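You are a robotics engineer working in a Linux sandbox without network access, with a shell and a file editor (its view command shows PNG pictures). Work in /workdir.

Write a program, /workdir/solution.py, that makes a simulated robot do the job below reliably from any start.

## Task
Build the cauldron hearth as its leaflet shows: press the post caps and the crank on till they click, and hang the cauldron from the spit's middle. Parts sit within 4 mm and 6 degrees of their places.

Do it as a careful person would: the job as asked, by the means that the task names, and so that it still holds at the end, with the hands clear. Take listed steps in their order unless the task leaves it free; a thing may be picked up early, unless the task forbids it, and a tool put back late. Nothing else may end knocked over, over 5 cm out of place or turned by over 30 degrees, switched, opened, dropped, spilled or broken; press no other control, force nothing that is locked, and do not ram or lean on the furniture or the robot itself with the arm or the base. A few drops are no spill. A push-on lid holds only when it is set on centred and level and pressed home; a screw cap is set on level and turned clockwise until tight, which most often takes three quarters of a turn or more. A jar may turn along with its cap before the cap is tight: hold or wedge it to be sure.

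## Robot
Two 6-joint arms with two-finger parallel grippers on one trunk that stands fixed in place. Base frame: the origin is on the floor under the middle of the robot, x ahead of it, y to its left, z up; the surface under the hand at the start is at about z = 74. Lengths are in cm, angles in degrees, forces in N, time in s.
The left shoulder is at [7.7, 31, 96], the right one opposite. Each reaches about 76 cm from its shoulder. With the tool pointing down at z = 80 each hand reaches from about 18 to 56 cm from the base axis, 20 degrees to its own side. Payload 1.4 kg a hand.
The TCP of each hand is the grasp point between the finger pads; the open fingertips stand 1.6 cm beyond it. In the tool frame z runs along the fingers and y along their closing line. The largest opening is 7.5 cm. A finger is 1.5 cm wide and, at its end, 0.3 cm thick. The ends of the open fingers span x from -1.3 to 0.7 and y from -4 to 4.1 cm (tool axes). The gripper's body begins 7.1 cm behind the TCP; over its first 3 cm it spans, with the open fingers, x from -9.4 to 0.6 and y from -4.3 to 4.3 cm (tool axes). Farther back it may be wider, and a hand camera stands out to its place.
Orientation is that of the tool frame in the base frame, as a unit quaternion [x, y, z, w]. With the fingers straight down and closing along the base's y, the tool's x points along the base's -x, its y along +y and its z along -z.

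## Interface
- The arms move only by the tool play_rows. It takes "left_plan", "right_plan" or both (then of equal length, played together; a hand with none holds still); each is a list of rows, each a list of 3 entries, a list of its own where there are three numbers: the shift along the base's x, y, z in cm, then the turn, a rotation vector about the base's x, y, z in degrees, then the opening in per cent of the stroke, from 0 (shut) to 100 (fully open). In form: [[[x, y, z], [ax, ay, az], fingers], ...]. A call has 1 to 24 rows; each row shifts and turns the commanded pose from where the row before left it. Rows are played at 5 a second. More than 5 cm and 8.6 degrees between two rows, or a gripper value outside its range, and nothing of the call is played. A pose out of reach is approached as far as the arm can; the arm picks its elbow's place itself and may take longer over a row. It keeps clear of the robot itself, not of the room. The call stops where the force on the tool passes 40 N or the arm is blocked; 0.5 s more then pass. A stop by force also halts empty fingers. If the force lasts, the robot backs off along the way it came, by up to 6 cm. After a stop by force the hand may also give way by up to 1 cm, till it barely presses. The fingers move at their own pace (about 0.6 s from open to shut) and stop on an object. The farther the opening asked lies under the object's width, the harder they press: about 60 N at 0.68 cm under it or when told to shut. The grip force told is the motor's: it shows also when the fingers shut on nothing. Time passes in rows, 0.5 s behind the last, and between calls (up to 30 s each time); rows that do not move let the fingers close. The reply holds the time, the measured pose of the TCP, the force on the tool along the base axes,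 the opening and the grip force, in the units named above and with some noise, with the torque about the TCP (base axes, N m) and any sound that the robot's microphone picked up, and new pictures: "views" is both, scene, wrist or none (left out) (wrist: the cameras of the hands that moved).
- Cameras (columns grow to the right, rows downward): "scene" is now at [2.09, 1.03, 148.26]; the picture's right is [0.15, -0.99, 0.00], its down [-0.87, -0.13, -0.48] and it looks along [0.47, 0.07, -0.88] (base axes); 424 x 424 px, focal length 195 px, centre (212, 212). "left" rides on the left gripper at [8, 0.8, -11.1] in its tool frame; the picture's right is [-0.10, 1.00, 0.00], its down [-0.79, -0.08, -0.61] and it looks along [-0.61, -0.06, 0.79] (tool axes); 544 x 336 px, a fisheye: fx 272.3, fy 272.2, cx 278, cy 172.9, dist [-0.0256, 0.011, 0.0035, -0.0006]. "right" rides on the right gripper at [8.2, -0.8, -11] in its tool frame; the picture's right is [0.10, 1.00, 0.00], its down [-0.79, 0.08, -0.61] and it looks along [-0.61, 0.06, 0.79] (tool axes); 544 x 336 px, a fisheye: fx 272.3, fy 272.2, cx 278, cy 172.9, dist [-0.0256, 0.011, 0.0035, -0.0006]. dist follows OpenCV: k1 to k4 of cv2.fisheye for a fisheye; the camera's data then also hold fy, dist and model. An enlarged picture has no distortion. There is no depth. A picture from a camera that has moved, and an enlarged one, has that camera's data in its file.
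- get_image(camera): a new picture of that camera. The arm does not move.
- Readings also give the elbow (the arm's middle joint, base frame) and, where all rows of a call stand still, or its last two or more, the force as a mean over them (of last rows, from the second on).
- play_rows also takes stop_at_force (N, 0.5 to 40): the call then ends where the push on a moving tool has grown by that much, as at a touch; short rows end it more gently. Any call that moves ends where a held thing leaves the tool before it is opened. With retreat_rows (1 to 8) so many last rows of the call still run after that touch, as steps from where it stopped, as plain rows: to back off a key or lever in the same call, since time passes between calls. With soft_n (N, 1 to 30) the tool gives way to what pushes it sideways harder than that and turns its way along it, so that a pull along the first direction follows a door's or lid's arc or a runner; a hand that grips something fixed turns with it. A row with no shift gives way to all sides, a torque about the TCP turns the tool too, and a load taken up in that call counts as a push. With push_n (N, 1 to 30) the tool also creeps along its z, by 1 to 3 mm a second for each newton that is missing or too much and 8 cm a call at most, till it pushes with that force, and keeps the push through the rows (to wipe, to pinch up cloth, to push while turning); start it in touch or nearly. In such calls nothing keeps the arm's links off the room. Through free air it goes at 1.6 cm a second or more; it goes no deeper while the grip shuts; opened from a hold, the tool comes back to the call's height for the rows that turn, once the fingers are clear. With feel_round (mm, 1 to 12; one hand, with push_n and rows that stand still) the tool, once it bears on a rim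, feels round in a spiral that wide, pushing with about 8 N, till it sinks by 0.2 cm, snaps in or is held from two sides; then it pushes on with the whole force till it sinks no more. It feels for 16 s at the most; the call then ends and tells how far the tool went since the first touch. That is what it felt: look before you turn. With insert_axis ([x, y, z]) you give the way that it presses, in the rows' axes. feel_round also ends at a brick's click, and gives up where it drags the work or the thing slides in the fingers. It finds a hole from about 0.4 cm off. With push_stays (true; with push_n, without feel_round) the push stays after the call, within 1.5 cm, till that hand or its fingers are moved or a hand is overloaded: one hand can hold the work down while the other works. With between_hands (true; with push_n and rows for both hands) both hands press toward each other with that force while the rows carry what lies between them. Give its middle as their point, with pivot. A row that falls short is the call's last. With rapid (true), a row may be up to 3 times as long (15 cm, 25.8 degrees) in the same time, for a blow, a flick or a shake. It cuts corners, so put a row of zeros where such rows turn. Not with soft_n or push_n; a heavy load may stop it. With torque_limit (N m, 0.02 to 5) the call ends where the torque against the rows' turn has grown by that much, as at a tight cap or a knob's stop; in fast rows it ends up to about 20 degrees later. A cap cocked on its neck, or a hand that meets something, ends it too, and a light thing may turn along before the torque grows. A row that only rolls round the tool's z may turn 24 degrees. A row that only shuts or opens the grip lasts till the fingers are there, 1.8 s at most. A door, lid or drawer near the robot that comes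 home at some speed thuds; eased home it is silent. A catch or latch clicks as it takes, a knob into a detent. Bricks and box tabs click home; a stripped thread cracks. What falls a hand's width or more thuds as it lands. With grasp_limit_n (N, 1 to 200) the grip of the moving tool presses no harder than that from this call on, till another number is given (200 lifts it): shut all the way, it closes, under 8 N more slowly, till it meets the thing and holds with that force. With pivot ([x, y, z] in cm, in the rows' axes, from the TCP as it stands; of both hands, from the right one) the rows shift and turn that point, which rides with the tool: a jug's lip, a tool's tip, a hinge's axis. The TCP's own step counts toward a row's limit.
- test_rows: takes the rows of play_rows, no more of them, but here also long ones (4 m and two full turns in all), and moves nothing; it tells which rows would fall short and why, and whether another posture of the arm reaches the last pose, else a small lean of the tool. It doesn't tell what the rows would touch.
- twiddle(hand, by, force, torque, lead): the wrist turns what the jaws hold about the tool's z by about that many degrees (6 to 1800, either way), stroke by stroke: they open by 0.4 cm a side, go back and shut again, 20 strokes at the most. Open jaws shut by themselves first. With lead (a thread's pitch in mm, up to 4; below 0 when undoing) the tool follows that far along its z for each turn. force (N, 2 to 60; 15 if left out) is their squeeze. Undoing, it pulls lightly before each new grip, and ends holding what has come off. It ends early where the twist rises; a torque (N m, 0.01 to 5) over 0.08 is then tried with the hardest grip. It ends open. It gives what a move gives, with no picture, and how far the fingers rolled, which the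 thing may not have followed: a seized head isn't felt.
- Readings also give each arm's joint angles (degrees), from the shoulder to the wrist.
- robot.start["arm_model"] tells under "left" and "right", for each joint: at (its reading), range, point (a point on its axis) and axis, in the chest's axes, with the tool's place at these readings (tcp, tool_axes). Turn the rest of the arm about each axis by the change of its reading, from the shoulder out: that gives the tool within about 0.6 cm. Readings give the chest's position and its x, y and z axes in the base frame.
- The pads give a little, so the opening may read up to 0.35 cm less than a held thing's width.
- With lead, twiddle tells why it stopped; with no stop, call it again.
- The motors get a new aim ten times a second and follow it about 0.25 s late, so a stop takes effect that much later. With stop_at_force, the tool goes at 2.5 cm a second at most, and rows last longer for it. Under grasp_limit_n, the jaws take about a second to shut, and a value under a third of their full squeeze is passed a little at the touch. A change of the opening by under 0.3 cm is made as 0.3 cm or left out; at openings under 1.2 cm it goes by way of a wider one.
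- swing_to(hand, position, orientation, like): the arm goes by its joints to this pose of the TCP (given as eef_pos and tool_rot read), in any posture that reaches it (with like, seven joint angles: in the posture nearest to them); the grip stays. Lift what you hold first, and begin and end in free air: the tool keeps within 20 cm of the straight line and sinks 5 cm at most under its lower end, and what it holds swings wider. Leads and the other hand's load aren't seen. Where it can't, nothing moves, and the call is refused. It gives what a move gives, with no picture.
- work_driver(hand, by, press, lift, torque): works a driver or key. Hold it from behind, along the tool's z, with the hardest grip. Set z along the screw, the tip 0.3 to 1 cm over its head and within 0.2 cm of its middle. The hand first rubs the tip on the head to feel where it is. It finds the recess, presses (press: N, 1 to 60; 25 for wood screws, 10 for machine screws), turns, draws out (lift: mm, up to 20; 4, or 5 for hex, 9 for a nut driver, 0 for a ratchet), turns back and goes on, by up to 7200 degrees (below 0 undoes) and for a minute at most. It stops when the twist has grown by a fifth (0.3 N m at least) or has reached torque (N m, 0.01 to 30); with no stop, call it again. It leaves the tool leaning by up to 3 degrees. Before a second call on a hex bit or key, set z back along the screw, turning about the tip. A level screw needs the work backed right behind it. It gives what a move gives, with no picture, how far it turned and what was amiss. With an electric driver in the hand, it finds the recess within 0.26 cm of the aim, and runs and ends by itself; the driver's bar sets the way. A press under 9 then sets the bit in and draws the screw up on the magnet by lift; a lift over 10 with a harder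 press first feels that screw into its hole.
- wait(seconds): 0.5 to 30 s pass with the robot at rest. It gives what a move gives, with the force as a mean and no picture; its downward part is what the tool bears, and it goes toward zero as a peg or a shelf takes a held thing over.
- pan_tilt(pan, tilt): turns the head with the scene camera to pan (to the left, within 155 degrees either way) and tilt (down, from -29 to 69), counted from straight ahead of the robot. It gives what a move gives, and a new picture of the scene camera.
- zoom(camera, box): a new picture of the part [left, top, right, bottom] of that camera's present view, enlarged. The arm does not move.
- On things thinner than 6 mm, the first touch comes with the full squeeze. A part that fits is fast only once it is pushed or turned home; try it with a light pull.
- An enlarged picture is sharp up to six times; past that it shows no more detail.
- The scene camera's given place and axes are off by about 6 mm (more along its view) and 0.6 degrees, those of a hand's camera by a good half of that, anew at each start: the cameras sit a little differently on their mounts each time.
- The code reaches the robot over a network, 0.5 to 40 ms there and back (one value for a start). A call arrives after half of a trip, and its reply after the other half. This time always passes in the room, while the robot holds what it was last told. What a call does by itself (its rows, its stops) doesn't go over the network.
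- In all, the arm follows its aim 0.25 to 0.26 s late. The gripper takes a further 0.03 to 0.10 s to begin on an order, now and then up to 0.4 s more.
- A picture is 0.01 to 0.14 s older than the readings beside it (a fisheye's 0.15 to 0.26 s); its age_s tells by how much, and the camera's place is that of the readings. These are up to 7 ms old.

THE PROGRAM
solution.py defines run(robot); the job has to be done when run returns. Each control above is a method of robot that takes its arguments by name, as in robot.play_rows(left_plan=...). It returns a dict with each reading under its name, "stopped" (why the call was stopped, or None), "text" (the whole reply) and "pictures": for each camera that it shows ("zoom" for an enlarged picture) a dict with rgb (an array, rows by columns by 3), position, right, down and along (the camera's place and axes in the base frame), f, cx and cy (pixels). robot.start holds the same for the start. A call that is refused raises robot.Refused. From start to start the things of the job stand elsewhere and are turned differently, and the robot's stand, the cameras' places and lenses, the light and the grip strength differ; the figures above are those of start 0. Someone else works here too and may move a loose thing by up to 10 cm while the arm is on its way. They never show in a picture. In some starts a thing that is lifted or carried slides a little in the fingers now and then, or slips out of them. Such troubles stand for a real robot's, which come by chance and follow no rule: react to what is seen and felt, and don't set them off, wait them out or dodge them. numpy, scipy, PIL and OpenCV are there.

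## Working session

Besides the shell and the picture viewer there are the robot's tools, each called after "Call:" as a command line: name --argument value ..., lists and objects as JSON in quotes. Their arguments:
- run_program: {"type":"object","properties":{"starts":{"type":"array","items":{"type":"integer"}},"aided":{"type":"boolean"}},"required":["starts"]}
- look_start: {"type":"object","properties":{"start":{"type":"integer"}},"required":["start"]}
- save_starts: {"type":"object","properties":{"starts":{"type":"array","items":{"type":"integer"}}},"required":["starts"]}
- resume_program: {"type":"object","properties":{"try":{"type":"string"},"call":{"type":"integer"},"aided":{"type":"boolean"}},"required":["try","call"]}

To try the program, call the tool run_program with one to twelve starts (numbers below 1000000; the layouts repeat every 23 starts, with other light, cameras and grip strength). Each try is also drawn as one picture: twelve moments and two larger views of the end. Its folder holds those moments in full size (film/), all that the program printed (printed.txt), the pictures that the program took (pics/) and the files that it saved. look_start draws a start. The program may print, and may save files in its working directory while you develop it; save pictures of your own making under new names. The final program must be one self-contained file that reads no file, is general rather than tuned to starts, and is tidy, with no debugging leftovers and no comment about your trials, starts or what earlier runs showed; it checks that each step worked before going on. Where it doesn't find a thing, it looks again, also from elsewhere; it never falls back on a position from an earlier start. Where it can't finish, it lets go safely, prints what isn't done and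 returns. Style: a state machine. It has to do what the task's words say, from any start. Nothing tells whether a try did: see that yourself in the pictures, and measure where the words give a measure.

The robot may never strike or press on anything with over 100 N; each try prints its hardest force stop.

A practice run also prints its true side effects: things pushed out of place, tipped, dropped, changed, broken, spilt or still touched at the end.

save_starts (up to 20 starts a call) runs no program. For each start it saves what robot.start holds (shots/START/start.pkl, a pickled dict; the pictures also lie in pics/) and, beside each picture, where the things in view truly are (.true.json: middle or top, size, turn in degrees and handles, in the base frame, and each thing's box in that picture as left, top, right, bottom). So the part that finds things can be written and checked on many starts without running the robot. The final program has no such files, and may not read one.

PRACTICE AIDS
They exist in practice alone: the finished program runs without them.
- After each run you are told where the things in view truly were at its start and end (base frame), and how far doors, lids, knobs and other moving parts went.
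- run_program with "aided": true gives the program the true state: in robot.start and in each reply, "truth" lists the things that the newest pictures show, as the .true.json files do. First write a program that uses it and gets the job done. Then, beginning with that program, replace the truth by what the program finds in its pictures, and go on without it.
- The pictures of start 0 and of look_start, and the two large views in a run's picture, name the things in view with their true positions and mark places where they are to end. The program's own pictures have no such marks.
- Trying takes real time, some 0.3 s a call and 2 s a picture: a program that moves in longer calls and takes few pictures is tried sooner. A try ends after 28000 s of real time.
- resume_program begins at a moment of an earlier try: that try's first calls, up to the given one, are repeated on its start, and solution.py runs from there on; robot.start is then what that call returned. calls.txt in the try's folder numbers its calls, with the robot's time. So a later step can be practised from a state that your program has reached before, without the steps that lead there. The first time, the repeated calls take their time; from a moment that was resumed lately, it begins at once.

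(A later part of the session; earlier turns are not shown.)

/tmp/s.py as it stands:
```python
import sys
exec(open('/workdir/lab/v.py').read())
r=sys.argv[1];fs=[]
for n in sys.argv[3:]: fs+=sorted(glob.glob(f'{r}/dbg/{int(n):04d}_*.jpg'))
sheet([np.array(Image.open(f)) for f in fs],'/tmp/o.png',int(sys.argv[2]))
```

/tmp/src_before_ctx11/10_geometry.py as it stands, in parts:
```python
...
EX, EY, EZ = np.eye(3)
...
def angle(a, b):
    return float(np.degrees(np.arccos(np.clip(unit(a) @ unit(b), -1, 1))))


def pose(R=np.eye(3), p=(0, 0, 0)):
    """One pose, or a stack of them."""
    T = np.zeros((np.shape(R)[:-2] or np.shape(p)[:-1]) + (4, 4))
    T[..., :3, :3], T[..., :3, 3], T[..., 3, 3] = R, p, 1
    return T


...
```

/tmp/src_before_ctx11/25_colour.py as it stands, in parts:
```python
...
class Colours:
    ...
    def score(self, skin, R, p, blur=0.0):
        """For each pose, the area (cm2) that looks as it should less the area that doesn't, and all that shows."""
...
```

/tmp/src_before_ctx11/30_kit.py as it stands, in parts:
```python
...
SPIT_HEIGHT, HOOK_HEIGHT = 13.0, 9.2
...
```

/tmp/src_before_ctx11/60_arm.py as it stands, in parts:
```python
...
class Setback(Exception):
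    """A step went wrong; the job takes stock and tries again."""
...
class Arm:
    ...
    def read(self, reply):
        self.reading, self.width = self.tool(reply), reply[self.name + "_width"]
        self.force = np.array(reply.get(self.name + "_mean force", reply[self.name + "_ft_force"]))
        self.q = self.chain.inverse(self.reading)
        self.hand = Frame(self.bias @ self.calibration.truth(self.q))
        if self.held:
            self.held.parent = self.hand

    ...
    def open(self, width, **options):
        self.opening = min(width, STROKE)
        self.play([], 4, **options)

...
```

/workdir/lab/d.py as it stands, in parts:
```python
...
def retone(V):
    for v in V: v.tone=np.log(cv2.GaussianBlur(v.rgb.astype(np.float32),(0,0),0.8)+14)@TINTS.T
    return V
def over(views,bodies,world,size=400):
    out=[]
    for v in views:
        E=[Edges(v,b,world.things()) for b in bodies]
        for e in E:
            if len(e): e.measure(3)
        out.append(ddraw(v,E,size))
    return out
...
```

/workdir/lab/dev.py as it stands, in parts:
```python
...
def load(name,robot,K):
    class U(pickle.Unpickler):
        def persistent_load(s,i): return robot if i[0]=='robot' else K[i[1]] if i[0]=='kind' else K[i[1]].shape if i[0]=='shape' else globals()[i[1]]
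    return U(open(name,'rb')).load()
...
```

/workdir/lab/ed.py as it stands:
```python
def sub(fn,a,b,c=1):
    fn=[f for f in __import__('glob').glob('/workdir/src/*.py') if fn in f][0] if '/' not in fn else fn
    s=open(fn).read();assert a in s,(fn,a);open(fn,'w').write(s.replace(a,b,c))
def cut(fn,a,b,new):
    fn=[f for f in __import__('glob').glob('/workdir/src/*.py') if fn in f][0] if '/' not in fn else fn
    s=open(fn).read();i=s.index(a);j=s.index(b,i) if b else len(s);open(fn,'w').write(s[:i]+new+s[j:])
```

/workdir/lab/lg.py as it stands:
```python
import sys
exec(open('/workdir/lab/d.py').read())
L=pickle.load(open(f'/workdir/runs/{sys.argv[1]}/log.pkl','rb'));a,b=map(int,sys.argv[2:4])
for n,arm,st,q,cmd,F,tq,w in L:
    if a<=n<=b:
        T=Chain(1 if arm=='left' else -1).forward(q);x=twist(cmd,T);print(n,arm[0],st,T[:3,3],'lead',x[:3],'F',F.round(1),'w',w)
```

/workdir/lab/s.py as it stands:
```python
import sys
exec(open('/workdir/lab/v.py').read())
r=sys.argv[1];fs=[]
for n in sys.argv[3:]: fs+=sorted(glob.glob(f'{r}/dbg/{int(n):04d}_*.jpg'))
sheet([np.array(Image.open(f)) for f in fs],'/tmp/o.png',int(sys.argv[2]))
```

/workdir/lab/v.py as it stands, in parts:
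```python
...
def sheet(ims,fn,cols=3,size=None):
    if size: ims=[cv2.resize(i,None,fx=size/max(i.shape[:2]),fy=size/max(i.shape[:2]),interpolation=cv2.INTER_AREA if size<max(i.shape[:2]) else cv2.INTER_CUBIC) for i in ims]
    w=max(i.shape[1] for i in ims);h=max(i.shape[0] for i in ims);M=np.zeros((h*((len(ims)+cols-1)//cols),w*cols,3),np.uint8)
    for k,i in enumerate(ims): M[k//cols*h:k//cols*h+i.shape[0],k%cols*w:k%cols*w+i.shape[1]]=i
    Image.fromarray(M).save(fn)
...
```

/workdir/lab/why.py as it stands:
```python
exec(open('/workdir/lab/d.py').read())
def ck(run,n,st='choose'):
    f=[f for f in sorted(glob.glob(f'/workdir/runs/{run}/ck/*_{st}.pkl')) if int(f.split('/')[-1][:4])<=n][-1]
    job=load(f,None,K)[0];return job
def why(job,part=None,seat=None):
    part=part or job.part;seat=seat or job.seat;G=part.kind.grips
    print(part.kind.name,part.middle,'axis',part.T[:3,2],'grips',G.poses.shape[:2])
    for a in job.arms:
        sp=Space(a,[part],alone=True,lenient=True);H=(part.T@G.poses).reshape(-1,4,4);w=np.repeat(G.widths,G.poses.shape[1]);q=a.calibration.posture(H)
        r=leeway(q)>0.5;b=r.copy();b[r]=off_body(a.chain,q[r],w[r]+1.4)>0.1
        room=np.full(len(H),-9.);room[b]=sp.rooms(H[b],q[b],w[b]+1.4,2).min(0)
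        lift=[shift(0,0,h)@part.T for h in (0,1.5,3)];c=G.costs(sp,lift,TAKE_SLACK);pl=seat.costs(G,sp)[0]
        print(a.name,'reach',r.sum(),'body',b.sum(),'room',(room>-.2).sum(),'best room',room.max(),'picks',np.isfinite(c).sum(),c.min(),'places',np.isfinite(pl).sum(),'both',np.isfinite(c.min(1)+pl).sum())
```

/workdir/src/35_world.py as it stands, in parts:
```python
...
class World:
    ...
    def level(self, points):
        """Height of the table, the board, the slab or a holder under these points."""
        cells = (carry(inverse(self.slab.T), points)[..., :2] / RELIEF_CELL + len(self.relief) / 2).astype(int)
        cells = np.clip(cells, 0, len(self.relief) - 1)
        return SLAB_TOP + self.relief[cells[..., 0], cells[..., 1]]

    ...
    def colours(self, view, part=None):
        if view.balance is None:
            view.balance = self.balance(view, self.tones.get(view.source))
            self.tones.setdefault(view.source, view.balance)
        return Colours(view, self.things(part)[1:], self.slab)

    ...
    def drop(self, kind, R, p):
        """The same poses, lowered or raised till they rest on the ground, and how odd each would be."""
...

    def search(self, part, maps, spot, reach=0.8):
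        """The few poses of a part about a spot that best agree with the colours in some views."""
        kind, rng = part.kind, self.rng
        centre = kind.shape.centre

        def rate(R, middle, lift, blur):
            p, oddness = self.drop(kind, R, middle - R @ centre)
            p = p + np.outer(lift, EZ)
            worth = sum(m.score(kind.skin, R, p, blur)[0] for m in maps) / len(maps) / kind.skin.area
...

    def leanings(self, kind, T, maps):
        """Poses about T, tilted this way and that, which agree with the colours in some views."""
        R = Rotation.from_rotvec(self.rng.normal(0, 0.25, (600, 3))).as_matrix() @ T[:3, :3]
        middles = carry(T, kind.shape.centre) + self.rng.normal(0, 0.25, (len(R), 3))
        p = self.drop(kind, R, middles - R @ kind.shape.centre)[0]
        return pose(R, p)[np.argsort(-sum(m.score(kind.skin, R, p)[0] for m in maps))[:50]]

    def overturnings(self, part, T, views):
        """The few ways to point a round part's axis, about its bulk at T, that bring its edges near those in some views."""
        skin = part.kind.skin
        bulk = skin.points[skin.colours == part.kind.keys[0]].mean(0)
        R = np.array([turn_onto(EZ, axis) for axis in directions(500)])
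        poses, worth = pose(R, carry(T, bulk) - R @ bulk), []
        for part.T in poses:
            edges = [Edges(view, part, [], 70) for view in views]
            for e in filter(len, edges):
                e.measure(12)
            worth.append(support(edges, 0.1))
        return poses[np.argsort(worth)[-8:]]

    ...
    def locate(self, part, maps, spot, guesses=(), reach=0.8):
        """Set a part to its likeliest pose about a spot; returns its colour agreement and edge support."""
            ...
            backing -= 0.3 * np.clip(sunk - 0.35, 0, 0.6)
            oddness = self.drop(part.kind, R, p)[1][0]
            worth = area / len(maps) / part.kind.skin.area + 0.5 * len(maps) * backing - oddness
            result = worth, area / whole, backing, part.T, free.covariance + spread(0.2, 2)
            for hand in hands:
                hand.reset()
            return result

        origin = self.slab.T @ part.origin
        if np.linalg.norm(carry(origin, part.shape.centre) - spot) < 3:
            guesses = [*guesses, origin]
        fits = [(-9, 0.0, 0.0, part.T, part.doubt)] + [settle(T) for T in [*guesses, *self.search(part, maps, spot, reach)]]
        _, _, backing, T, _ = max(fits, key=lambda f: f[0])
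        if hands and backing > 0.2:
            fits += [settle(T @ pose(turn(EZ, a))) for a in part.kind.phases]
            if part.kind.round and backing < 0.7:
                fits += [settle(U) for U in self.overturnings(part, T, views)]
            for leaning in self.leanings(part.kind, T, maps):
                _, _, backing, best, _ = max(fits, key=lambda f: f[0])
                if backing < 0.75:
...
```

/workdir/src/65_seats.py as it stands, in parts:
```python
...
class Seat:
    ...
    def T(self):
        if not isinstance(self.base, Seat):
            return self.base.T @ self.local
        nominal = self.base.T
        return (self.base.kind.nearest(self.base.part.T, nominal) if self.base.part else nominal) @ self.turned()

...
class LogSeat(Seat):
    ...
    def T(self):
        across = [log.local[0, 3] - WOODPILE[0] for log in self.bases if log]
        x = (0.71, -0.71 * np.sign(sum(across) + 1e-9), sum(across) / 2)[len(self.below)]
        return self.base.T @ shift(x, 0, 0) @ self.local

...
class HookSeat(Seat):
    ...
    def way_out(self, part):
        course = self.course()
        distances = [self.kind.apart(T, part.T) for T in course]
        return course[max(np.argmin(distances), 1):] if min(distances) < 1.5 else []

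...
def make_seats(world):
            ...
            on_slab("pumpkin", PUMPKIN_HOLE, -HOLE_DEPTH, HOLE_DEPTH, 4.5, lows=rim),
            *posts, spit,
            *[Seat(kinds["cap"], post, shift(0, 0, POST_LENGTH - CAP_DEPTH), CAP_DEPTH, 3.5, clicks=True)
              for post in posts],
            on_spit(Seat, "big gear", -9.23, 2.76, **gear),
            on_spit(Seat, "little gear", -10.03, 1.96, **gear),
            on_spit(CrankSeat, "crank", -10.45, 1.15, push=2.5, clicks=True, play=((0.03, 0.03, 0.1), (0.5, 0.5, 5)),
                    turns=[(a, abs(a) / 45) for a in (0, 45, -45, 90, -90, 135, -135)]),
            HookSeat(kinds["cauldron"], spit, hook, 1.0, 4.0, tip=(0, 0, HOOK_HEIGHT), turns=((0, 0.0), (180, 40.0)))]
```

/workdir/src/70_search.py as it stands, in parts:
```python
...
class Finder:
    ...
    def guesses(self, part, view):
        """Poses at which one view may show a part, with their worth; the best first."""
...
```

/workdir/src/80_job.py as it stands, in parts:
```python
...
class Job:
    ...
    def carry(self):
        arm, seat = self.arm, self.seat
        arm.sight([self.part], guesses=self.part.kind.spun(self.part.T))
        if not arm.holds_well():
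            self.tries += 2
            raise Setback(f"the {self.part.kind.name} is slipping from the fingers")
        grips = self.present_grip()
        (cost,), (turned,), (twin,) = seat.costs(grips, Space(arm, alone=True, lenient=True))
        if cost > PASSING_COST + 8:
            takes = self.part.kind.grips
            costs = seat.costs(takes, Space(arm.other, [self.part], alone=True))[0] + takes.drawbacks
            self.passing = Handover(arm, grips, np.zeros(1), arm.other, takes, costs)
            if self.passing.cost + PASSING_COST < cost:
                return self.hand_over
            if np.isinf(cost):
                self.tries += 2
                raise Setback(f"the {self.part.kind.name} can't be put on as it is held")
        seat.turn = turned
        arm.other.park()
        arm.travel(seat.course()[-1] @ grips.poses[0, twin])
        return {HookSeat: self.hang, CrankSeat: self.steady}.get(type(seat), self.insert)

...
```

```bash
cd /workdir; cp -r src /tmp/src_before_ctx12; cat > /tmp/e1.py <<'EOF'
exec(open('/workdir/lab/ed.py').read())
sub('65_', ', tip=(0, 0, HOOK_HEIGHT), turns=((0, 0.0), (180, 40.0)))]', ', tip=(0, 0, HOOK_HEIGHT))]')
sub('65_', 'if min(distances) < 1.5 else []', 'if min(distances) < 2.5 else []')
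cut('35_', '    def leanings(self', '    def overturnings', '''    def leanings(self, kind, T, maps):
        """Poses about T, tilted this way and that, which agree with the colours in some views.

        They rest on the ground, unless T is well above it."""
        R = Rotation.from_rotvec(self.rng.normal(0, 0.25, (600, 3))).as_matrix() @ T[:3, :3]
        p = carry(T, kind.shape.centre) + self.rng.normal(0, 0.25, (len(R), 3)) - R @ kind.shape.centre
        if not self.is_aloft(kind, T):
            p = self.drop(kind, R, p)[0]
        return pose(R, p)[np.argsort(-sum(m.score(kind.skin, R, p)[0] for m in maps))[:50]]

''')
sub('35_', '''    def search(self, part''', '''    def is_aloft(self, kind, T):
        points = carry(T, kind.skin.points)
        return (points[:, 2] - self.level(points)).min() > 1

    def search(self, part''')
sub('35_', '''        origin = self.slab.T @ part.origin
''', '''        guesses = [*guesses, *(U for T in guesses if self.is_aloft(part.kind, T) for U in self.leanings(part.kind, T, maps)[:8])]
        origin = self.slab.T @ part.origin
''')
sub('35_', '''            guesses = [*guesses, origin]
''', '''            guesses.append(origin)
''')
sub('80_', '''            if np.isinf(cost):
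                self.tries += 2
                raise Setback(f"the {self.part.kind.name} can't be put on as it is held")
''', '''            if np.isinf(cost):
                seat.setbacks += 1
                return self.set_down
''')
EOF
python3 /tmp/e1.py; cat lab/loc.py; cat lab/v.py | head -20
```

```text
exec(open('/workdir/lab/d.py').read())
import sys,time
ims=[]
for f in sorted(glob.glob(f'/workdir/runs/{sys.argv[1]}/loc/*.pkl')):
  w,part,V,spot,t,off=load(f,None,K)
  if part.kind.name not in sys.argv[2:]: continue
  part.shape=part.kind.shape;retone(V);t0=time.time();maps=[w.colours(v,part) for v in V];r=w.locate(part,maps,spot)
  print(f[-21:-4],part.kind.name,np.array(r),'tilt',angle(part.T[:3,2],EZ),t and t['tilt'],t and part.middle+off-t['centre'],'%.0fs'%(time.time()-t0))
  if r[1]<.7: ims+=over(V,[part],w,300)
if ims: sheet(ims[:12],'/tmp/o.png',6)
import glob,pickle,sys
for _f in [f.split('/')[-1][:-3] for f in sorted(glob.glob('/workdir/src/*.py'))]:
    exec(compile(open(f'/workdir/src/{_f}.py').read(),_f,'exec'))
from PIL import Image
np.set_printoptions(precision=2,suppress=True,linewidth=170)
def loadv(run):
    log=pickle.load(open(run+'/log.pkl','rb'))
    F=sorted(glob.glob(run+'/pics/*zoom.png'),key=lambda f:int(f.split('/')[-1].split('_')[0]));out=[]
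    for f,n in zip(F,[n for n in sorted(log) if n>0 and log[n]['call'][0]=='zoom']):
        e=log[n];c=dict(e['pictures']['zoom']);c['rgb']=np.array(Image.open(f).convert('RGB'))
        T=pose(Rotation.from_matrix(np.c_[c['right'],c['down'],c['along']]).as_matrix(),c['position'])
        v=View(c,Frame(T));v.T0=T.copy();v.cam=e['call'][1]['camera'];v.state=e['state'];v.n=n;v.tag=e.get('tag');out.append(v)
    return log,out
def draw(view,edges,scale=2,crop=None,pad=25):
    im=cv2.resize(view.rgb,None,fx=scale,fy=scale,interpolation=cv2.INTER_CUBIC)
    for e in edges:
        if e.view is not view or not len(e): continue
        good=np.abs(e.miss())<1.2 if hasattr(e,'found') else np.ones(len(e),bool)
        for p,g in zip(e.pixels,good):
            cv2.circle(im,tuple(np.round(((p+.5)*scale-.5)*16).astype(int)),14,(0,255,255) if g else (255,0,255),-1,cv2.LINE_AA,4)
```

```bash
cd /workdir; cat > /tmp/t1.py <<'EOF'
exec(open('/workdir/lab/why.py').read())
print=__import__("builtins").print
import time
job=ck('040_start144',739);T0=job.part.T
ims=[]
for n in ('0743','0745'):
    try: w,part,V,spot,t,off=load(f'/workdir/runs/040_start144/loc/{n}.pkl',None,K)
    except Exception as e: print(e);continue
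    retone(V);part.T=T0;t0=time.time();maps=[w.colours(v,part) for v in V];r=w.locate(part,maps,spot,[T0])
    print(n,np.array(r),'tilt',angle(part.T[:3,2],EZ),t['tilt'],part.middle+off-t['centre'],part.T[:3,0],'%.0fs'%(time.time()-t0))
    ims+=over(V,[part],w,300)
sheet(ims,'/tmp/o.png',5)
EOF
python3 /tmp/t1.py
```

```text
0743 [0.61 0.8 ] tilt 10.989747038263824 11 [ 0.19  0.01 -0.03] [0.98 0.03 0.19] 3s
0745 [0.61 0.82] tilt 10.974617496681795 11 [ 0.2   0.01 -0.04] [0.98 0.03 0.19] 5s
```

View /tmp/o.png

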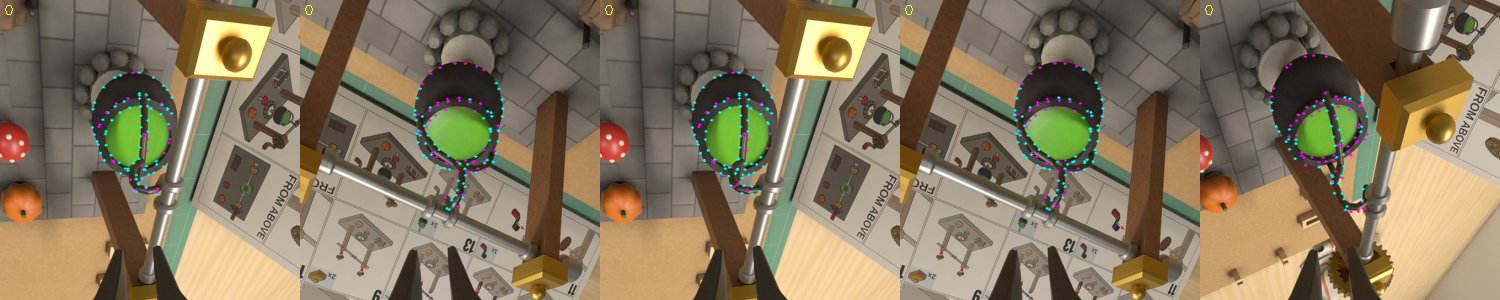

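```bash
cd /workdir; grep -n "setback\|snap\|click\|plan cap\|placed cap" runs/040_start142/full.txt | cut -c1-150 | head -40; echo; grep -B12 -A3 "fell short" runs/040_start142/full.txt | cut -c1-200 | tail -22
```

```text
326:423 plan cap left w 2.00 pad [-0.1 0. 1.3] z [0.1 -0.3 -0.9] off 3.00
351:457 > heard: snap
363:466 placed cap miss [-0.05 0.04 0.55] true off [0.1 -0. -0.] 813s
365:466 plan cap left w 2.00 pad [-0.2 0. 1.3] z [0. 0.5 -0.9] off 3.00
417:524 setback: the cap hasn't clicked
422:527 plan cap left w 2.00 pad [-0.2 0. 1.3] z [0.5 0. -0.9] off 3.00
457:566 setback: the cap hasn't clicked
462:571 plan cap right w 2.80 pad [0. -0.2 0.2] z [-0. 0.4 -0.9] off 4.50
476:591 > heard: snap
489:601 placed cap miss [0.08 0.08 1.4] true off [-0.2 -0. 0.] 970s
585:719 > heard: snap
600:736 setback: the left arm fell short

721 other [0.04 -0.33 0.04] F [-0.8 12. 0.2]
722 at [0.17 0.09 0.02] [-0.6 -0.2 -0.3] F [-0.4 -10.2 0.5] w 1.48
723 other [0.08 -0.32 0.02] F [0. 9.5 1.1]
724 at [0.21 -0.08 -0.04] [-0.8 -0.3 -0.4] F [-0.9 -7.6 0.9] w 1.48
725 other [0.1 -0.33 0.02] F [-1.4 5.7 0.9]
726 at [0.22 -0.27 -0.08] [-0.8 -0.5 -0.5] F [0.8 -3.8 1.2] w 1.48
727 other [0.08 -0.39 -0.01] F [0.7 3.2 0.7]
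728 at [0.31 -0.52 -0.08] [-0.9 -0.4 -0.5] F [0.7 -0.2 0.6] w 1.48
729 other [0.07 -0.41 0. ] F [-1.3 0.4 0.4]
729 - press 34s
730 at [0.34 -0.58 -0.07] [-0.9 -0.3 -0.7] F [-0.4 -0.2 -0.4] w 1.48
736 > left hand out of reach, approached as far as the arm can: row 17 (row 17: joint 4 at its end (1 is at the shoulder); short by 1.4 cm and 3.0 degrees)
736 setback: the left arm fell short
739 see post [0.9 0.96] h 0.04 p 0.01 1.0 e [0.01 0.09 0.02] tilt 1.2/1 ray -0.1%
741 see post [0.91 0.97] h 0.11 p 0.02 0.2 e [0.05 0.03 -0.01] tilt 0.2/0 ray 0.1%
741 - recover 6s
```

```bash
cd /workdir; grep -B10 -A12 "fingers missed" runs/040_start141/full.txt | cut -c1-170; echo; awk '$1>=585 && $1<=700' runs/040_start143/full.txt | grep -v "   at" | cut -c1-150 | head -60
```

```text
550 - push 5s
551 at [0.17 0.68 0.06] [0. -0. -0.1] F [-1.1 -1. -0.8] w 4.96
553 - release 4s
554 see big gear [0.85 0.85 0.79] h 0.06 p 0.06 0.2 e [-0.09 -0.01 0.06] tilt 90.0/90 ray -0.4%
554 miss [-0.03 0.04 0.09]
554 placed big gear miss [-0.03 0.04 0.09] true off [0.1 0. -0.1] 878s
554 - choose 0s
554 plan little gear right w 3.43 pad [-0.3 0. 0.6] z [0. 0.6 -0.8] off 3.00
558 see little gear [0. 0.91] h 0.00 p 0.00 0.3 e [-0.22 -0.2 0.05] tilt 90.3/90 ray -0.5%
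560 see little gear [0. 0.9] h 0.18 p 0.09 0.2 e [-0.26 -0.12 0.06] tilt 90.3/90 ray -0.6%
566 setback: the fingers missed the little gear
572 see post [0.93 0.99] h 0.11 p 0.02 0.2 e [0.07 -0.03 0.01] tilt 0.1/0 ray 0.1%
574 see post [0.92 0.96] h 0.12 p 0.00 0.3 e [-0.05 -0.03 0.01] tilt 0.0/0 ray -0.1%
574 - recover 9s
579 inspect little gear True [0.25 0.84] [50.4 -6.6 76.6] e [-0.23 -0.02 -0.01] tilt 91.0/90 ray -0.1%
579 - choose 9s
579 plan little gear right w 3.43 pad [-0.3 0. 0.5] z [0.1 0.2 -1.] off 4.50
583 see little gear [0. 0.87] h 0.01 p 0.01 0.1 e [-0.18 -0.17 0.11] tilt 90.2/90 ray -0.4%
585 see little gear [0. 0.93] h 0.15 p 0.07 0.1 e [-0.22 -0.1 0.1] tilt 90.2/90 ray -0.5%
590 - pick 17s
591 see little gear [0. 0.9] h 0.05 p 0.01 0.1 e [-0.23 -0.1 0.07] tilt 90.5/90 ray -0.3%
593 - carry 6s
595 see little gear [0. 0.89 0.89 0.93] h 0.06 p 0.02 0.2 e [-0.23 0. 0.05] tilt 90.1/90 ray -1.5%

585 at [-0.09 -1.51 0.35] [-1.7 -0. -0.7] F [-1.2 -3.4 0.7] w 3.37
586 at [-0.05 -1.42 0.38] [-2. -0. -0.7] F [0.3 -3. 1.7] w 3.37
587 at [0.04 -1.36 0.38] [-1.8 -0. -0.9] F [0.8 -2.2 1.8] w 3.37
588 at [-0.13 -1.39 0.38] [-1.8 -0. -0.8] F [0.5 -2.3 1.3] w 3.37
589 at [0.12 -1.24 0.51] [-1.9 -0. -0.7] F [-0.3 -3.1 1.] w 3.37
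590 at [0.06 -1.24 0.5] [-1.8 -0. -0.9] F [-1.4 -3.4 0.7] w 3.37
591 at [0.14 -1.19 0.54] [-1.7 -0. -0.7] F [0.6 -2. 1.8] w 3.37
592 at [0.19 -1.62 0.7] [-2.7 -0. -1.] F [1.1 0.4 0.2] w 3.37
593 at [0.18 -2.62 0.62] [-3.1 -0. -0.9] F [0.7 0.9 -0.3] w 3.37
594 see little gear [0.96 0.93 0.98 0.5] h 0.10 p 0.00 0.0 e [0.05 0.01 0.01] tilt 86.7/93 ray 0.1%
595 at [0.08 -3.25 -0.03] [0.2 0. 0.1] F [1.1 1. -0.4] w 3.37
596 see little gear [0.98 0.92 0.97 0.85] h 0.04 p 0.00 0.0 e [0.08 -0.03 0.04] tilt 90.0/90 ray -0.2%
597 at [-0.03 -2.74 -0.01] [0.3 0. 0.] F [-1.3 -1.6 -0.5] w 3.37
598 at [0.14 -2.65 -0.05] [0. 0. -0.] F [-1.2 -0.7 -0.6] w 3.37
599 at [0.08 -2.61 -0.07] [-0.1 -0. 0.1] F [-0.7 -0.2 0.3] w 3.37
600 see little gear [0.97 0.92 0.96 0.8] h 0.15 p 0.00 0.0 e [-0.03 -0.04 -0.04] tilt 89.6/90 ray 0.1%
601 at [0.03 -2.49 -0.11] [-0.1 -0. -0.2] F [-1. -1.5 -0.] w 3.37
602 at [-0.13 -1.57 0.26] [-2.3 -0. -0.9] F [-1.2 -4. 0.9] w 3.37
603 at [-0.08 -1.47 0.29] [-2.2 -0. -0.7] F [-1.2 -4.2 0.6] w 3.37
604 at [-0. -1.46 0.26] [-2.3 -0. -0.9] F [0.6 -2.7 1.8] w 3.37
605 at [-0.1 -1.49 0.29] [-2.2 -0. -0.7] F [-1. -3.5 0.4] w 3.37
606 at [0.24 -1.17 0.55] [-1.9 -0. -0.9] F [-0.1 -2.7 1.8] w 3.37
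607 at [0.14 -1.13 0.53] [-1.8 -0. -0.8] F [-0.2 -2.8 1.6] w 3.37
608 at [0.24 -1.11 0.56] [-1.7 -0. -0.7] F [0.3 -2.6 1.8] w 3.37
609 at [0.25 -1.5 0.7] [-2.5 -0. -1.2] F [0.4 -0.7 -0.4] w 3.37
610 at [0.33 -2.47 0.63] [-2.9 -0. -1.3] F [1. 1.3 -0.3] w 3.37
611 see little gear [0.89 0.94 0.89 0.37] h 0.20 p 0.01 0.1 e [0.01 -0.04 -0.05] tilt 86.9/93 ray 0.2%
612 at [-0.04 -3.15 -0.07] [0.1 0. -0.] F [0.8 1. -0.1] w 3.37
613 see little gear [0.98 0.93 0.97 0.78] h 0.11 p 0.00 0.0 e [-0. -0.02 -0. ] tilt 89.9/90 ray -0.1%
614 at [-0.05 -2.76 0.14] [0.2 0. 0.1] F [-1.4 -1.4 -0.6] w 3.37
615 see little gear [0.98 0.93 0.96 0.82] h 0.20 p 0.01 0.1 e [0.04 -0.01 0.03] tilt 89.9/90 ray -0.1%
616 at [-0. -2.31 0.24] [0.3 0. -0.1] F [-0.6 -0.6 -0.5] w 3.37
617 at [-0. -2.32 0.21] [0.1 0. 0.1] F [-0.3 -0.3 -0.] w 3.37
618 at [-0.01 -2.32 0.21] [0.1 0. 0.1] F [0. -0.4 0.3] w 3.37
619 at [0. -2.42 0.11] [-0.2 -0. -0.1] F [0.7 0.3 0.4] w 3.37
620 at [-0.14 -1.52 0.34] [-1.7 -0. -0.7] F [-0.7 -3.6 0.6] w 3.37
621 at [-0.1 -1.41 0.33] [-2. -0. -0.6] F [0.3 -2.7 1.4] w 3.37
622 at [-0.13 -1.4 0.34] [-2.2 -0. -0.8] F [-1. -3.3 0.6] w 3.37
623 at [-0.09 -1.3 0.47] [-2.1 -0. -0.8] F [-1.1 -3.2 0.6] w 3.37
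624 at [0.04 -1.26 0.45] [-2. -0. -0.8] F [0.1 -2.7 1.5] w 3.37
625 at [-0.08 -1.3 0.47] [-2.1 -0. -0.7] F [-1.3 -3.1 0.7] w 3.37
626 at [0.12 -1.23 0.5] [-1.8 -0. -0.7] F [-0.1 -2.6 1.3] w 3.37
627 at [0.1 -1.65 0.66] [-2.8 -0. -1.1] F [0.1 -0.6 0.2] w 3.37
628 at [0.09 -2.62 0.56] [-3. -0. -1.] F [1.1 1.1 -0.1] w 3.37
629 see little gear [0.97 0.94 0.98 0.46] h 0.21 p 0.01 0.0 e [0.08 -0.09 -0.04] tilt 86.9/93 ray 0.2%
630 at [-0.05 -3.28 -0.07] [-0.1 -0. 0.1] F [0.9 1. -0.4] w 3.37
631 see little gear [0.98 0.94 0.96 0.78] h 0.04 p 0.01 0.0 e [0.05 -0.12 0.03] tilt 89.6/90 ray -0.4%
632 at [0.11 -2.69 -0.16] [0.3 0. -0.] F [-0.8 -1.1 0.] w 3.37
633 at [0.11 -2.71 -0.17] [-0.1 -0. -0.] F [-0.7 -0.7 0.2] w 3.37
634 at [0.18 -2.6 -0.17] [-0.1 -0. -0.] F [-1.2 -1. -0.2] w 3.37
635 at [0.22 -2.61 -0.18] [0.1 -0. -0.2] F [0.3 -0.2 0.3] w 3.37
636 at [0.14 -2.6 -0.21] [0. 0. 0.1] F [1. 0.7 0.2] w 3.37
637 see little gear [0.96 0.93 0.98 0.82] h 0.17 p 0.00 0.0 e [0.07 -0.08 -0.04] tilt 89.7/90 ray 0.2%
638 at [0.01 -2.61 -0.22] [-0.2 -0. -0.3] F [-0.7 -1.2 0.2] w 3.37
639 at [0.09 -2.55 -0.24] [-0.2 -0. 0.2] F [0.9 -0.3 1.2] w 3.37
640 at [0.03 -2.55 -0.23] [-0.2 -0. -0.3] F [-1.1 -1.6 0.5] w 3.37
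641 at [0.05 -2.45 -0.21] [-0.2 -0. -0.3] F [-0.1 -1.3 0.9] w 3.37
642 at [-0.07 -1.71 0.07] [-2.4 -0. -1.] F [-1.5 -4.9 1.2] w 3.37
643 at [-0.04 -1.6 0.07] [-2.5 -0. -0.9] F [0. -4.2 1.7] w 3.37
644 at [-0.13 -1.59 0.1] [-2.4 -0. -1.1] F [-0.7 -4.3 1.2] w 3.37
```

```bash
cd /workdir; python3 lab/lg.py 040_start141 560 569 | cut -c1-170; python3 lab/s.py runs/040_start141 4 558 560 583 585; python3 lab/lg.py 040_start142 495 520 | cut -c1-170 | head -30; awk '$1>=495 && $1<=524' runs/040_start142/full.txt | cut -c1-130
```

```text
0 561 r pick [49.99 -8.21 79.17] lead [-0.08 0.02 -0.19] F [-0.9 -0.2 0.6] w 4.96
0 562 r pick [50.05 -8.32 79.04] lead [-0.09 -0.03 -0.14] F [-0.9 -0.2 0.4] w 4.96
0 563 r pick [50.23 -7.4 78.09] lead [-0.28 0.06 -0.32] F [-0.6 -0.2 0.2] w 4.96
0 564 r pick [50.14 -7.4 77.98] lead [-0.32 0.11 -0.28] F [0.3 0.1 0.4] w 4.96
0 565 r pick [50.1 -7.34 77.89] lead [-0.28 0.05 -0.19] F [-0.3 -0.4 0.7] w 4.58
0 566 r pick [50.1 -7.34 77.89] lead [-0.28 0.05 -0.19] F [0.1 -0.6 0.9] w 4.58
0 567 r recover [50.1 -7.34 77.89] lead [-0.3 0.09 -0.24] F [-0.7 -0.7 1.2] w 4.58
0 568 r recover [50.06 -7.36 77.84] lead [-0.26 0.11 -0.19] F [-1.2 -0.2 0.6] w 4.98
0 569 r recover [50. -9.19 79.96] lead [-0.03 -0.14 0.38] F [1.5 0.3 -0.7] w 4.98
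0 495 l insert [46.13 0.82 92.49] lead [-0.1 -0.06 -0.32] F [0.5 0. 0.4] w 1.91
0 496 l push [46.19 0.79 92.34] lead [-0.07 -0.07 -0.13] F [-0.3 0.3 0.2] w 1.91
0 498 l push [46.28 0.72 92.28] lead [-0.77 0.12 -1.3] F [-0. 0.3 3.3] w 1.91
0 499 l press [46.25 0.68 92.28] lead [-0.93 0.26 -1.59] F [0.7 -0.4 4.] w 1.91
0 500 l press [46.25 0.7 92.25] lead [-1.29 0.44 -2.35] F [-0.3 0.1 6.] w 1.91
0 501 l press [46.27 0.66 92.2] lead [-1.68 0.68 -3.1] F [0.2 -0. 8.3] w 1.91
0 502 l press [46.33 0.63 92.19] lead [-2.12 0.92 -3.88] F [-1.7 1.6 8.7] w 1.91
0 503 l press [46.54 0.46 92.12] lead [-2.73 1.31 -4.57] F [-0.7 0.4 10.8] w 1.91
0 504 l press [46.63 0.31 92.07] lead [-3.22 1.69 -5.28] F [0.2 -0.4 12.8] w 1.91
0 505 l press [46.67 0.36 92.05] lead [-3.68 1.88 -6. ] F [-0.9 0.3 14.3] w 1.91
0 506 l press [46.64 0.28 92.03] lead [-4.08 2.2 -6.69] F [-1. 0.4 17.1] w 1.91
0 507 l press [46.61 0.31 91.99] lead [-4.48 2.43 -7.35] F [-0.2 0. 19.3] w 1.91
0 508 l press [46.57 0.34 91.95] lead [-4.89 2.66 -7.99] F [-1.5 0.8 20.6] w 1.91
0 509 l press [46.49 0.38 91.74] lead [-5.26 2.89 -8.47] F [-1.1 0.5 22.] w 1.91
0 510 l press [46.61 0.33 91.72] lead [-5.44 2.98 -8.66] F [-1.4 0.8 22.7] w 1.91
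0 511 l press [46.63 0.2 91.82] lead [-5.01 2.84 -8.12] F [-0.7 0.3 21.4] w 1.91
0 512 l press [46.77 0.18 91.91] lead [-4.47 2.47 -7.06] F [-1.7 1. 17.5] w 1.91
0 513 l press [46.77 0.16 91.96] lead [-3.82 2.11 -6. ] F [-0.6 0.6 14.6] w 1.91
0 514 l press [46.84 0.29 92.03] lead [-3.27 1.62 -4.97] F [-0.1 0.1 12.] w 1.91
0 515 l press [46.79 0.34 92.07] lead [-2.61 1.23 -3.83] F [-0.1 0.4 9.5] w 1.91
0 516 l press [46.51 0.52 92.2] lead [-1.76 0.73 -2.81] F [-1.7 1.4 6.2] w 1.91
0 517 l press [46.41 0.65 92.24] lead [-1.11 0.3 -1.63] F [-0.1 -0.5 4.] w 1.91
0 518 l press [46.36 0.69 92.28] lead [-0.54 -0.01 -0.46] F [-0.5 0. 1.1] w 1.91
0 519 l press [46.32 0.7 92.31] lead [-0.31 -0.12 -0.01] F [1.5 -1.3 0.7] w 1.91
495 at [-0.04 -0.08 0.26] [0. 0.2 0.2] F [0.5 0. 0.4] w 1.91
495 - insert 11s
496 at [0.02 -0.11 0.13] [-0.2 0. 0.1] F [-0.3 0.3 0.2] w 1.91
497 see cap [0. 0.87 0.97] h 0.05 p 0.01 0.1 e [0.21 0.16 0.05] tilt 0.4/0 ray 1.1%
498 at [0.16 -0.09 0.11] [-0.3 -0.2 0.3] F [-0. 0.3 3.3] w 1.91
498 - push 4s
499 at [0.13 -0.13 0.1] [-0.1 -0.1 0.2] F [0.7 -0.4 4.] w 1.91
500 at [0.13 -0.11 0.07] [0. -0.2 0.1] F [-0.3 0.1 6.] w 1.91
501 at [0.15 -0.16 0.03] [-0.2 -0.4 0.1] F [0.2 -0. 8.3] w 1.91
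502 at [0.21 -0.18 0.02] [-0.1 -0.4 0.2] F [-1.7 1.6 8.7] w 1.91
503 at [0.44 -0.36 -0.02] [-0.5 -0.8 0.4] F [-0.7 0.4 10.8] w 1.91
504 at [0.54 -0.51 -0.06] [-0.7 -1.1 0.2] F [0.2 -0.4 12.8] w 1.91
505 at [0.58 -0.46 -0.08] [-0.6 -1.1 0.3] F [-0.9 0.3 14.3] w 1.91
506 at [0.54 -0.54 -0.11] [-0.5 -0.9 0.2] F [-1. 0.4 17.1] w 1.91
507 at [0.52 -0.51 -0.14] [-0.6 -1.2 0.2] F [-0.2 0. 19.3] w 1.91
508 at [0.48 -0.48 -0.18] [-0.6 -1. 0.2] F [-1.5 0.8 20.6] w 1.91
509 at [0.39 -0.44 -0.4] [-0.4 -0.9 0.4] F [-1.1 0.5 22.] w 1.91
510 at [0.52 -0.49 -0.41] [-0.5 -1.2 0.4] F [-1.4 0.8 22.7] w 1.91
511 at [0.54 -0.63 -0.29] [-0.8 -1.4 0.2] F [-0.7 0.3 21.4] w 1.91
512 at [0.69 -0.64 -0.19] [-0.9 -1.6 0.3] F [-1.7 1. 17.5] w 1.91
513 at [0.69 -0.66 -0.14] [-0.9 -1.5 0.4] F [-0.6 0.6 14.6] w 1.91
514 at [0.77 -0.53 -0.05] [-1.1 -1.8 0.3] F [-0.1 0.1 12.] w 1.91
515 at [0.71 -0.48 -0.03] [-0.9 -1.5 0.4] F [-0.1 0.4 9.5] w 1.91
516 at [0.41 -0.29 0.05] [-0.2 -0.9 0.3] F [-1.7 1.4 6.2] w 1.91
517 at [0.3 -0.15 0.08] [-0. -0.6 0.3] F [-0.1 -0.5 4.] w 1.91
518 at [0.25 -0.12 0.11] [-0. -0.5 0.3] F [-0.5 0. 1.1] w 1.91
519 at [0.2 -0.1 0.13] [0.1 -0.4 0.3] F [1.5 -1.3 0.7] w 1.91
520 see cap [0. 0.87 0.96] h 0.06 p 0.02 1.2 e [0.28 0.11 0.06] tilt 1.2/1 ray 1.6%
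520 - press 28s
521 at [0.24 -0.11 0.21] [0.3 0.8 0.4] F [-1.1 0.7 -0.6] w 1.91
523 - release 2s
524 see cap [0. 0.91 0.98] h 0.05 p 0.06 0.1 e [0.18 0.05 0.09] tilt 0.8/1 ray 0.6%
524 miss [0.2 0.17 0.49]
524 setback: the cap hasn't clicked
```

View /tmp/o.png

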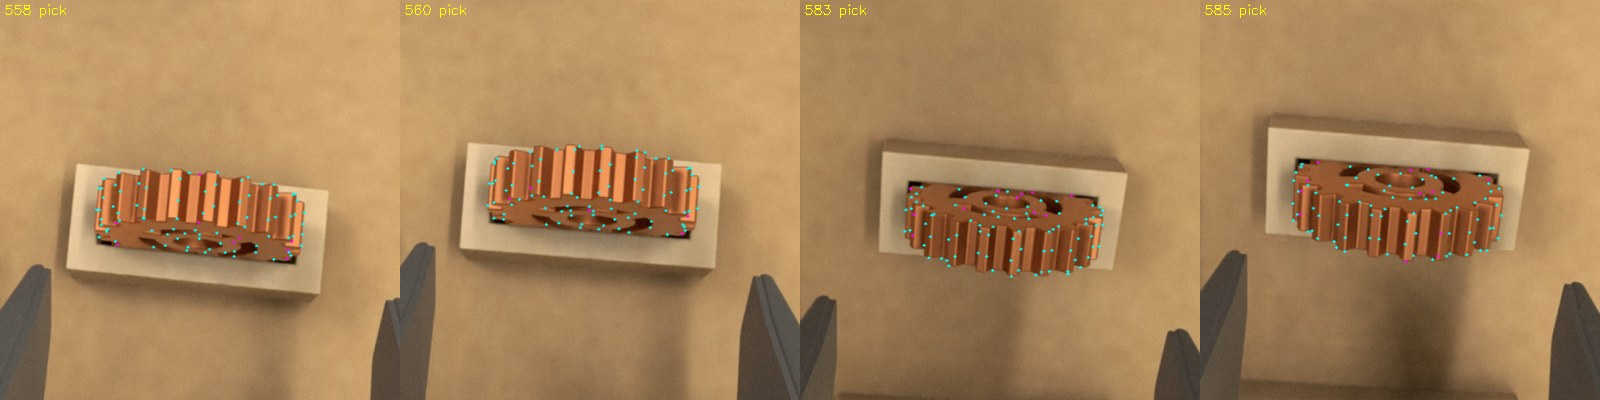

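```bash
cd /workdir; awk '$1>=540 && $1<=593' runs/040_start142/full.txt | cut -c1-110 | sed -n '1,60p' | grep -v "see\|miss" | awk '{print}' | cut -c1-90 | head -50; for r in runs/04*_start* runs/038*; do grep -h -B1 -A1 "heard: snap" $r/full.txt | grep " at " | sed 's/.*F \[//; s/\] w.*//' | awk '{printf "%.0f ", sqrt($1*$1+$2*$2+$3*$3)}'; echo -n "| "; done
```

```text
540 at [0.23 -0.05 0.16] [-0.1 -0.4 -0.2] F [0.6 -0.8 4.2] w 1.91
540 - push 4s
541 at [0.21 -0.05 0.16] [-0.1 -0.4 -0.2] F [-1.5 1. 4.] w 1.91
542 at [0.22 -0.08 0.13] [-0.1 -0.3 -0.2] F [-0.8 0.9 5.7] w 1.91
543 at [0.26 -0.13 0.09] [-0. -0.3 -0.3] F [-0.4 0.3 8.6] w 1.91
544 at [0.31 -0.18 0.06] [-0.2 -0.4 -0.2] F [-0.6 0.2 9.8] w 1.91
545 at [0.44 -0.32 0.01] [-0.6 -0.6 -0.1] F [-0.5 -0.1 11.4] w 1.91
546 at [0.59 -0.45 -0. ] [-0.9 -1.1 -0.2] F [-0.7 0.8 12.7] w 1.91
547 at [0.57 -0.41 -0.04] [-0.9 -1.1 -0.2] F [-0.9 0.2 14.8] w 1.91
548 at [0.57 -0.44 -0.07] [-0.9 -1.1 -0.2] F [-1.3 0.4 17.2] w 1.91
549 at [0.58 -0.44 -0.1] [-0.7 -1. -0.1] F [-1.2 0.6 18.7] w 1.91
550 at [0.6 -0.41 -0.14] [-0.8 -1. -0.2] F [-1.4 0.3 21.1] w 1.91
551 at [0.53 -0.37 -0.36] [-0.7 -0.9 -0.1] F [-0.8 0.5 23.1] w 1.91
552 at [0.61 -0.42 -0.37] [-0.9 -1.1 -0.2] F [-1.7 0.9 23.2] w 1.91
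553 at [0.76 -0.52 -0.24] [-1.1 -1.5 -0.3] F [-1.9 1. 21.7] w 1.91
554 at [0.79 -0.58 -0.13] [-1.3 -1.7 -0.1] F [-0.8 0.3 18.4] w 1.91
555 at [0.82 -0.61 -0.09] [-1.4 -1.6 -0.1] F [-0.6 0.1 16.1] w 1.91
556 at [0.8 -0.58 -0.07] [-1.2 -1.6 -0.2] F [-0.8 0.1 12.] w 1.91
557 at [0.82 -0.54 -0.02] [-1.2 -1.6 -0.2] F [-0.4 0.1 9.9] w 1.91
558 at [0.67 -0.42 0.05] [-0.7 -1. -0.1] F [-1.3 0.6 7.] w 1.91
559 at [0.55 -0.27 0.12] [-0.5 -1. -0.1] F [-0.7 0.4 5.1] w 1.91
560 at [0.42 -0.11 0.16] [-0.3 -0.6 -0.] F [-0.7 0.4 2.6] w 1.91
561 at [0.33 -0.07 0.18] [-0.1 -0.5 -0.3] F [1.2 -0.9 1.6] w 1.91
562 - press 28s
563 at [0.55 -0.07 0.2] [0.4 0.7 -0.1] F [0.8 -0.6 1.3] w 1.91
565 - release 3s
566 setback: the cap hasn't clicked
571 - recover 7s
571 - choose 0s
571 plan cap right w 2.80 pad [0. -0.2 0.2] z [-0. 0.4 -0.9] off 4.50
581 - pick 10s
582 at [0.08 0.05 0.1] [0.2 -0.4 -0.3] F [0.6 0.2 1.8] w 2.75
584 at [-0.12 -0.02 0.07] [-0.2 -0.2 -0.] F [0.6 0.4 3.3] w 2.75
584 - push 5s
585 at [-0.1 -0.03 0.04] [-0.1 -0.3 -0.1] F [-0.9 -0.5 4.] w 2.75
586 at [-0.16 -0.06 -0.02] [-0.6 -0.1 -0.1] F [-0.7 -0.7 4.8] w 2.75
587 at [-0.14 -0.07 -0.12] [-0.6 -0.2 -0.] F [-1.7 -1.4 7.2] w 2.75
588 at [-0.11 -0.14 -0.15] [-0.7 -0.2 -0.] F [0.3 0.1 10.1] w 2.75
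589 at [-0.09 -0.2 -0.22] [-0.7 -0.1 -0.2] F [-0.4 -0.4 11.4] w 2.75
590 at [-0.12 -0.23 -0.28] [-0.8 -0.1 -0.] F [-0.2 -0.3 14.2] w 2.75
591 > heard: snap
591 at [-0.14 -0.23 -0.41] [-0.8 -0.2 0.1] F [0.3 0.7 16.5] w 2.75
592 at [-0.17 -0.14 -0.38] [-0.7 -0.2 0.1] F [1.2 1. 14.7] w 2.75
593 at [-0.14 -0.11 -0.29] [-0.6 -0.3 0.] F [-0.4 -0.6 10.8] w 2.75
12 14 14 15 10 | 12 15 12 13 12 | 11 14 14 15 12 | 13 15 14 17 12 | 11 13 14 17 14 | 13 15 12 15 10 | 12 12 13 14 16 | 13 15 13 16 15 | 13 15 13 15 11 | 13 15 12 14 10 | 14 16 14 16 14 | 13 15 11 13 10 | 14 14 13 16 15 | | 13 14 13 15 13 | 14 15 14 15 16 | 12 14 10 13 15 | 13 15 10 13 15 | 
```

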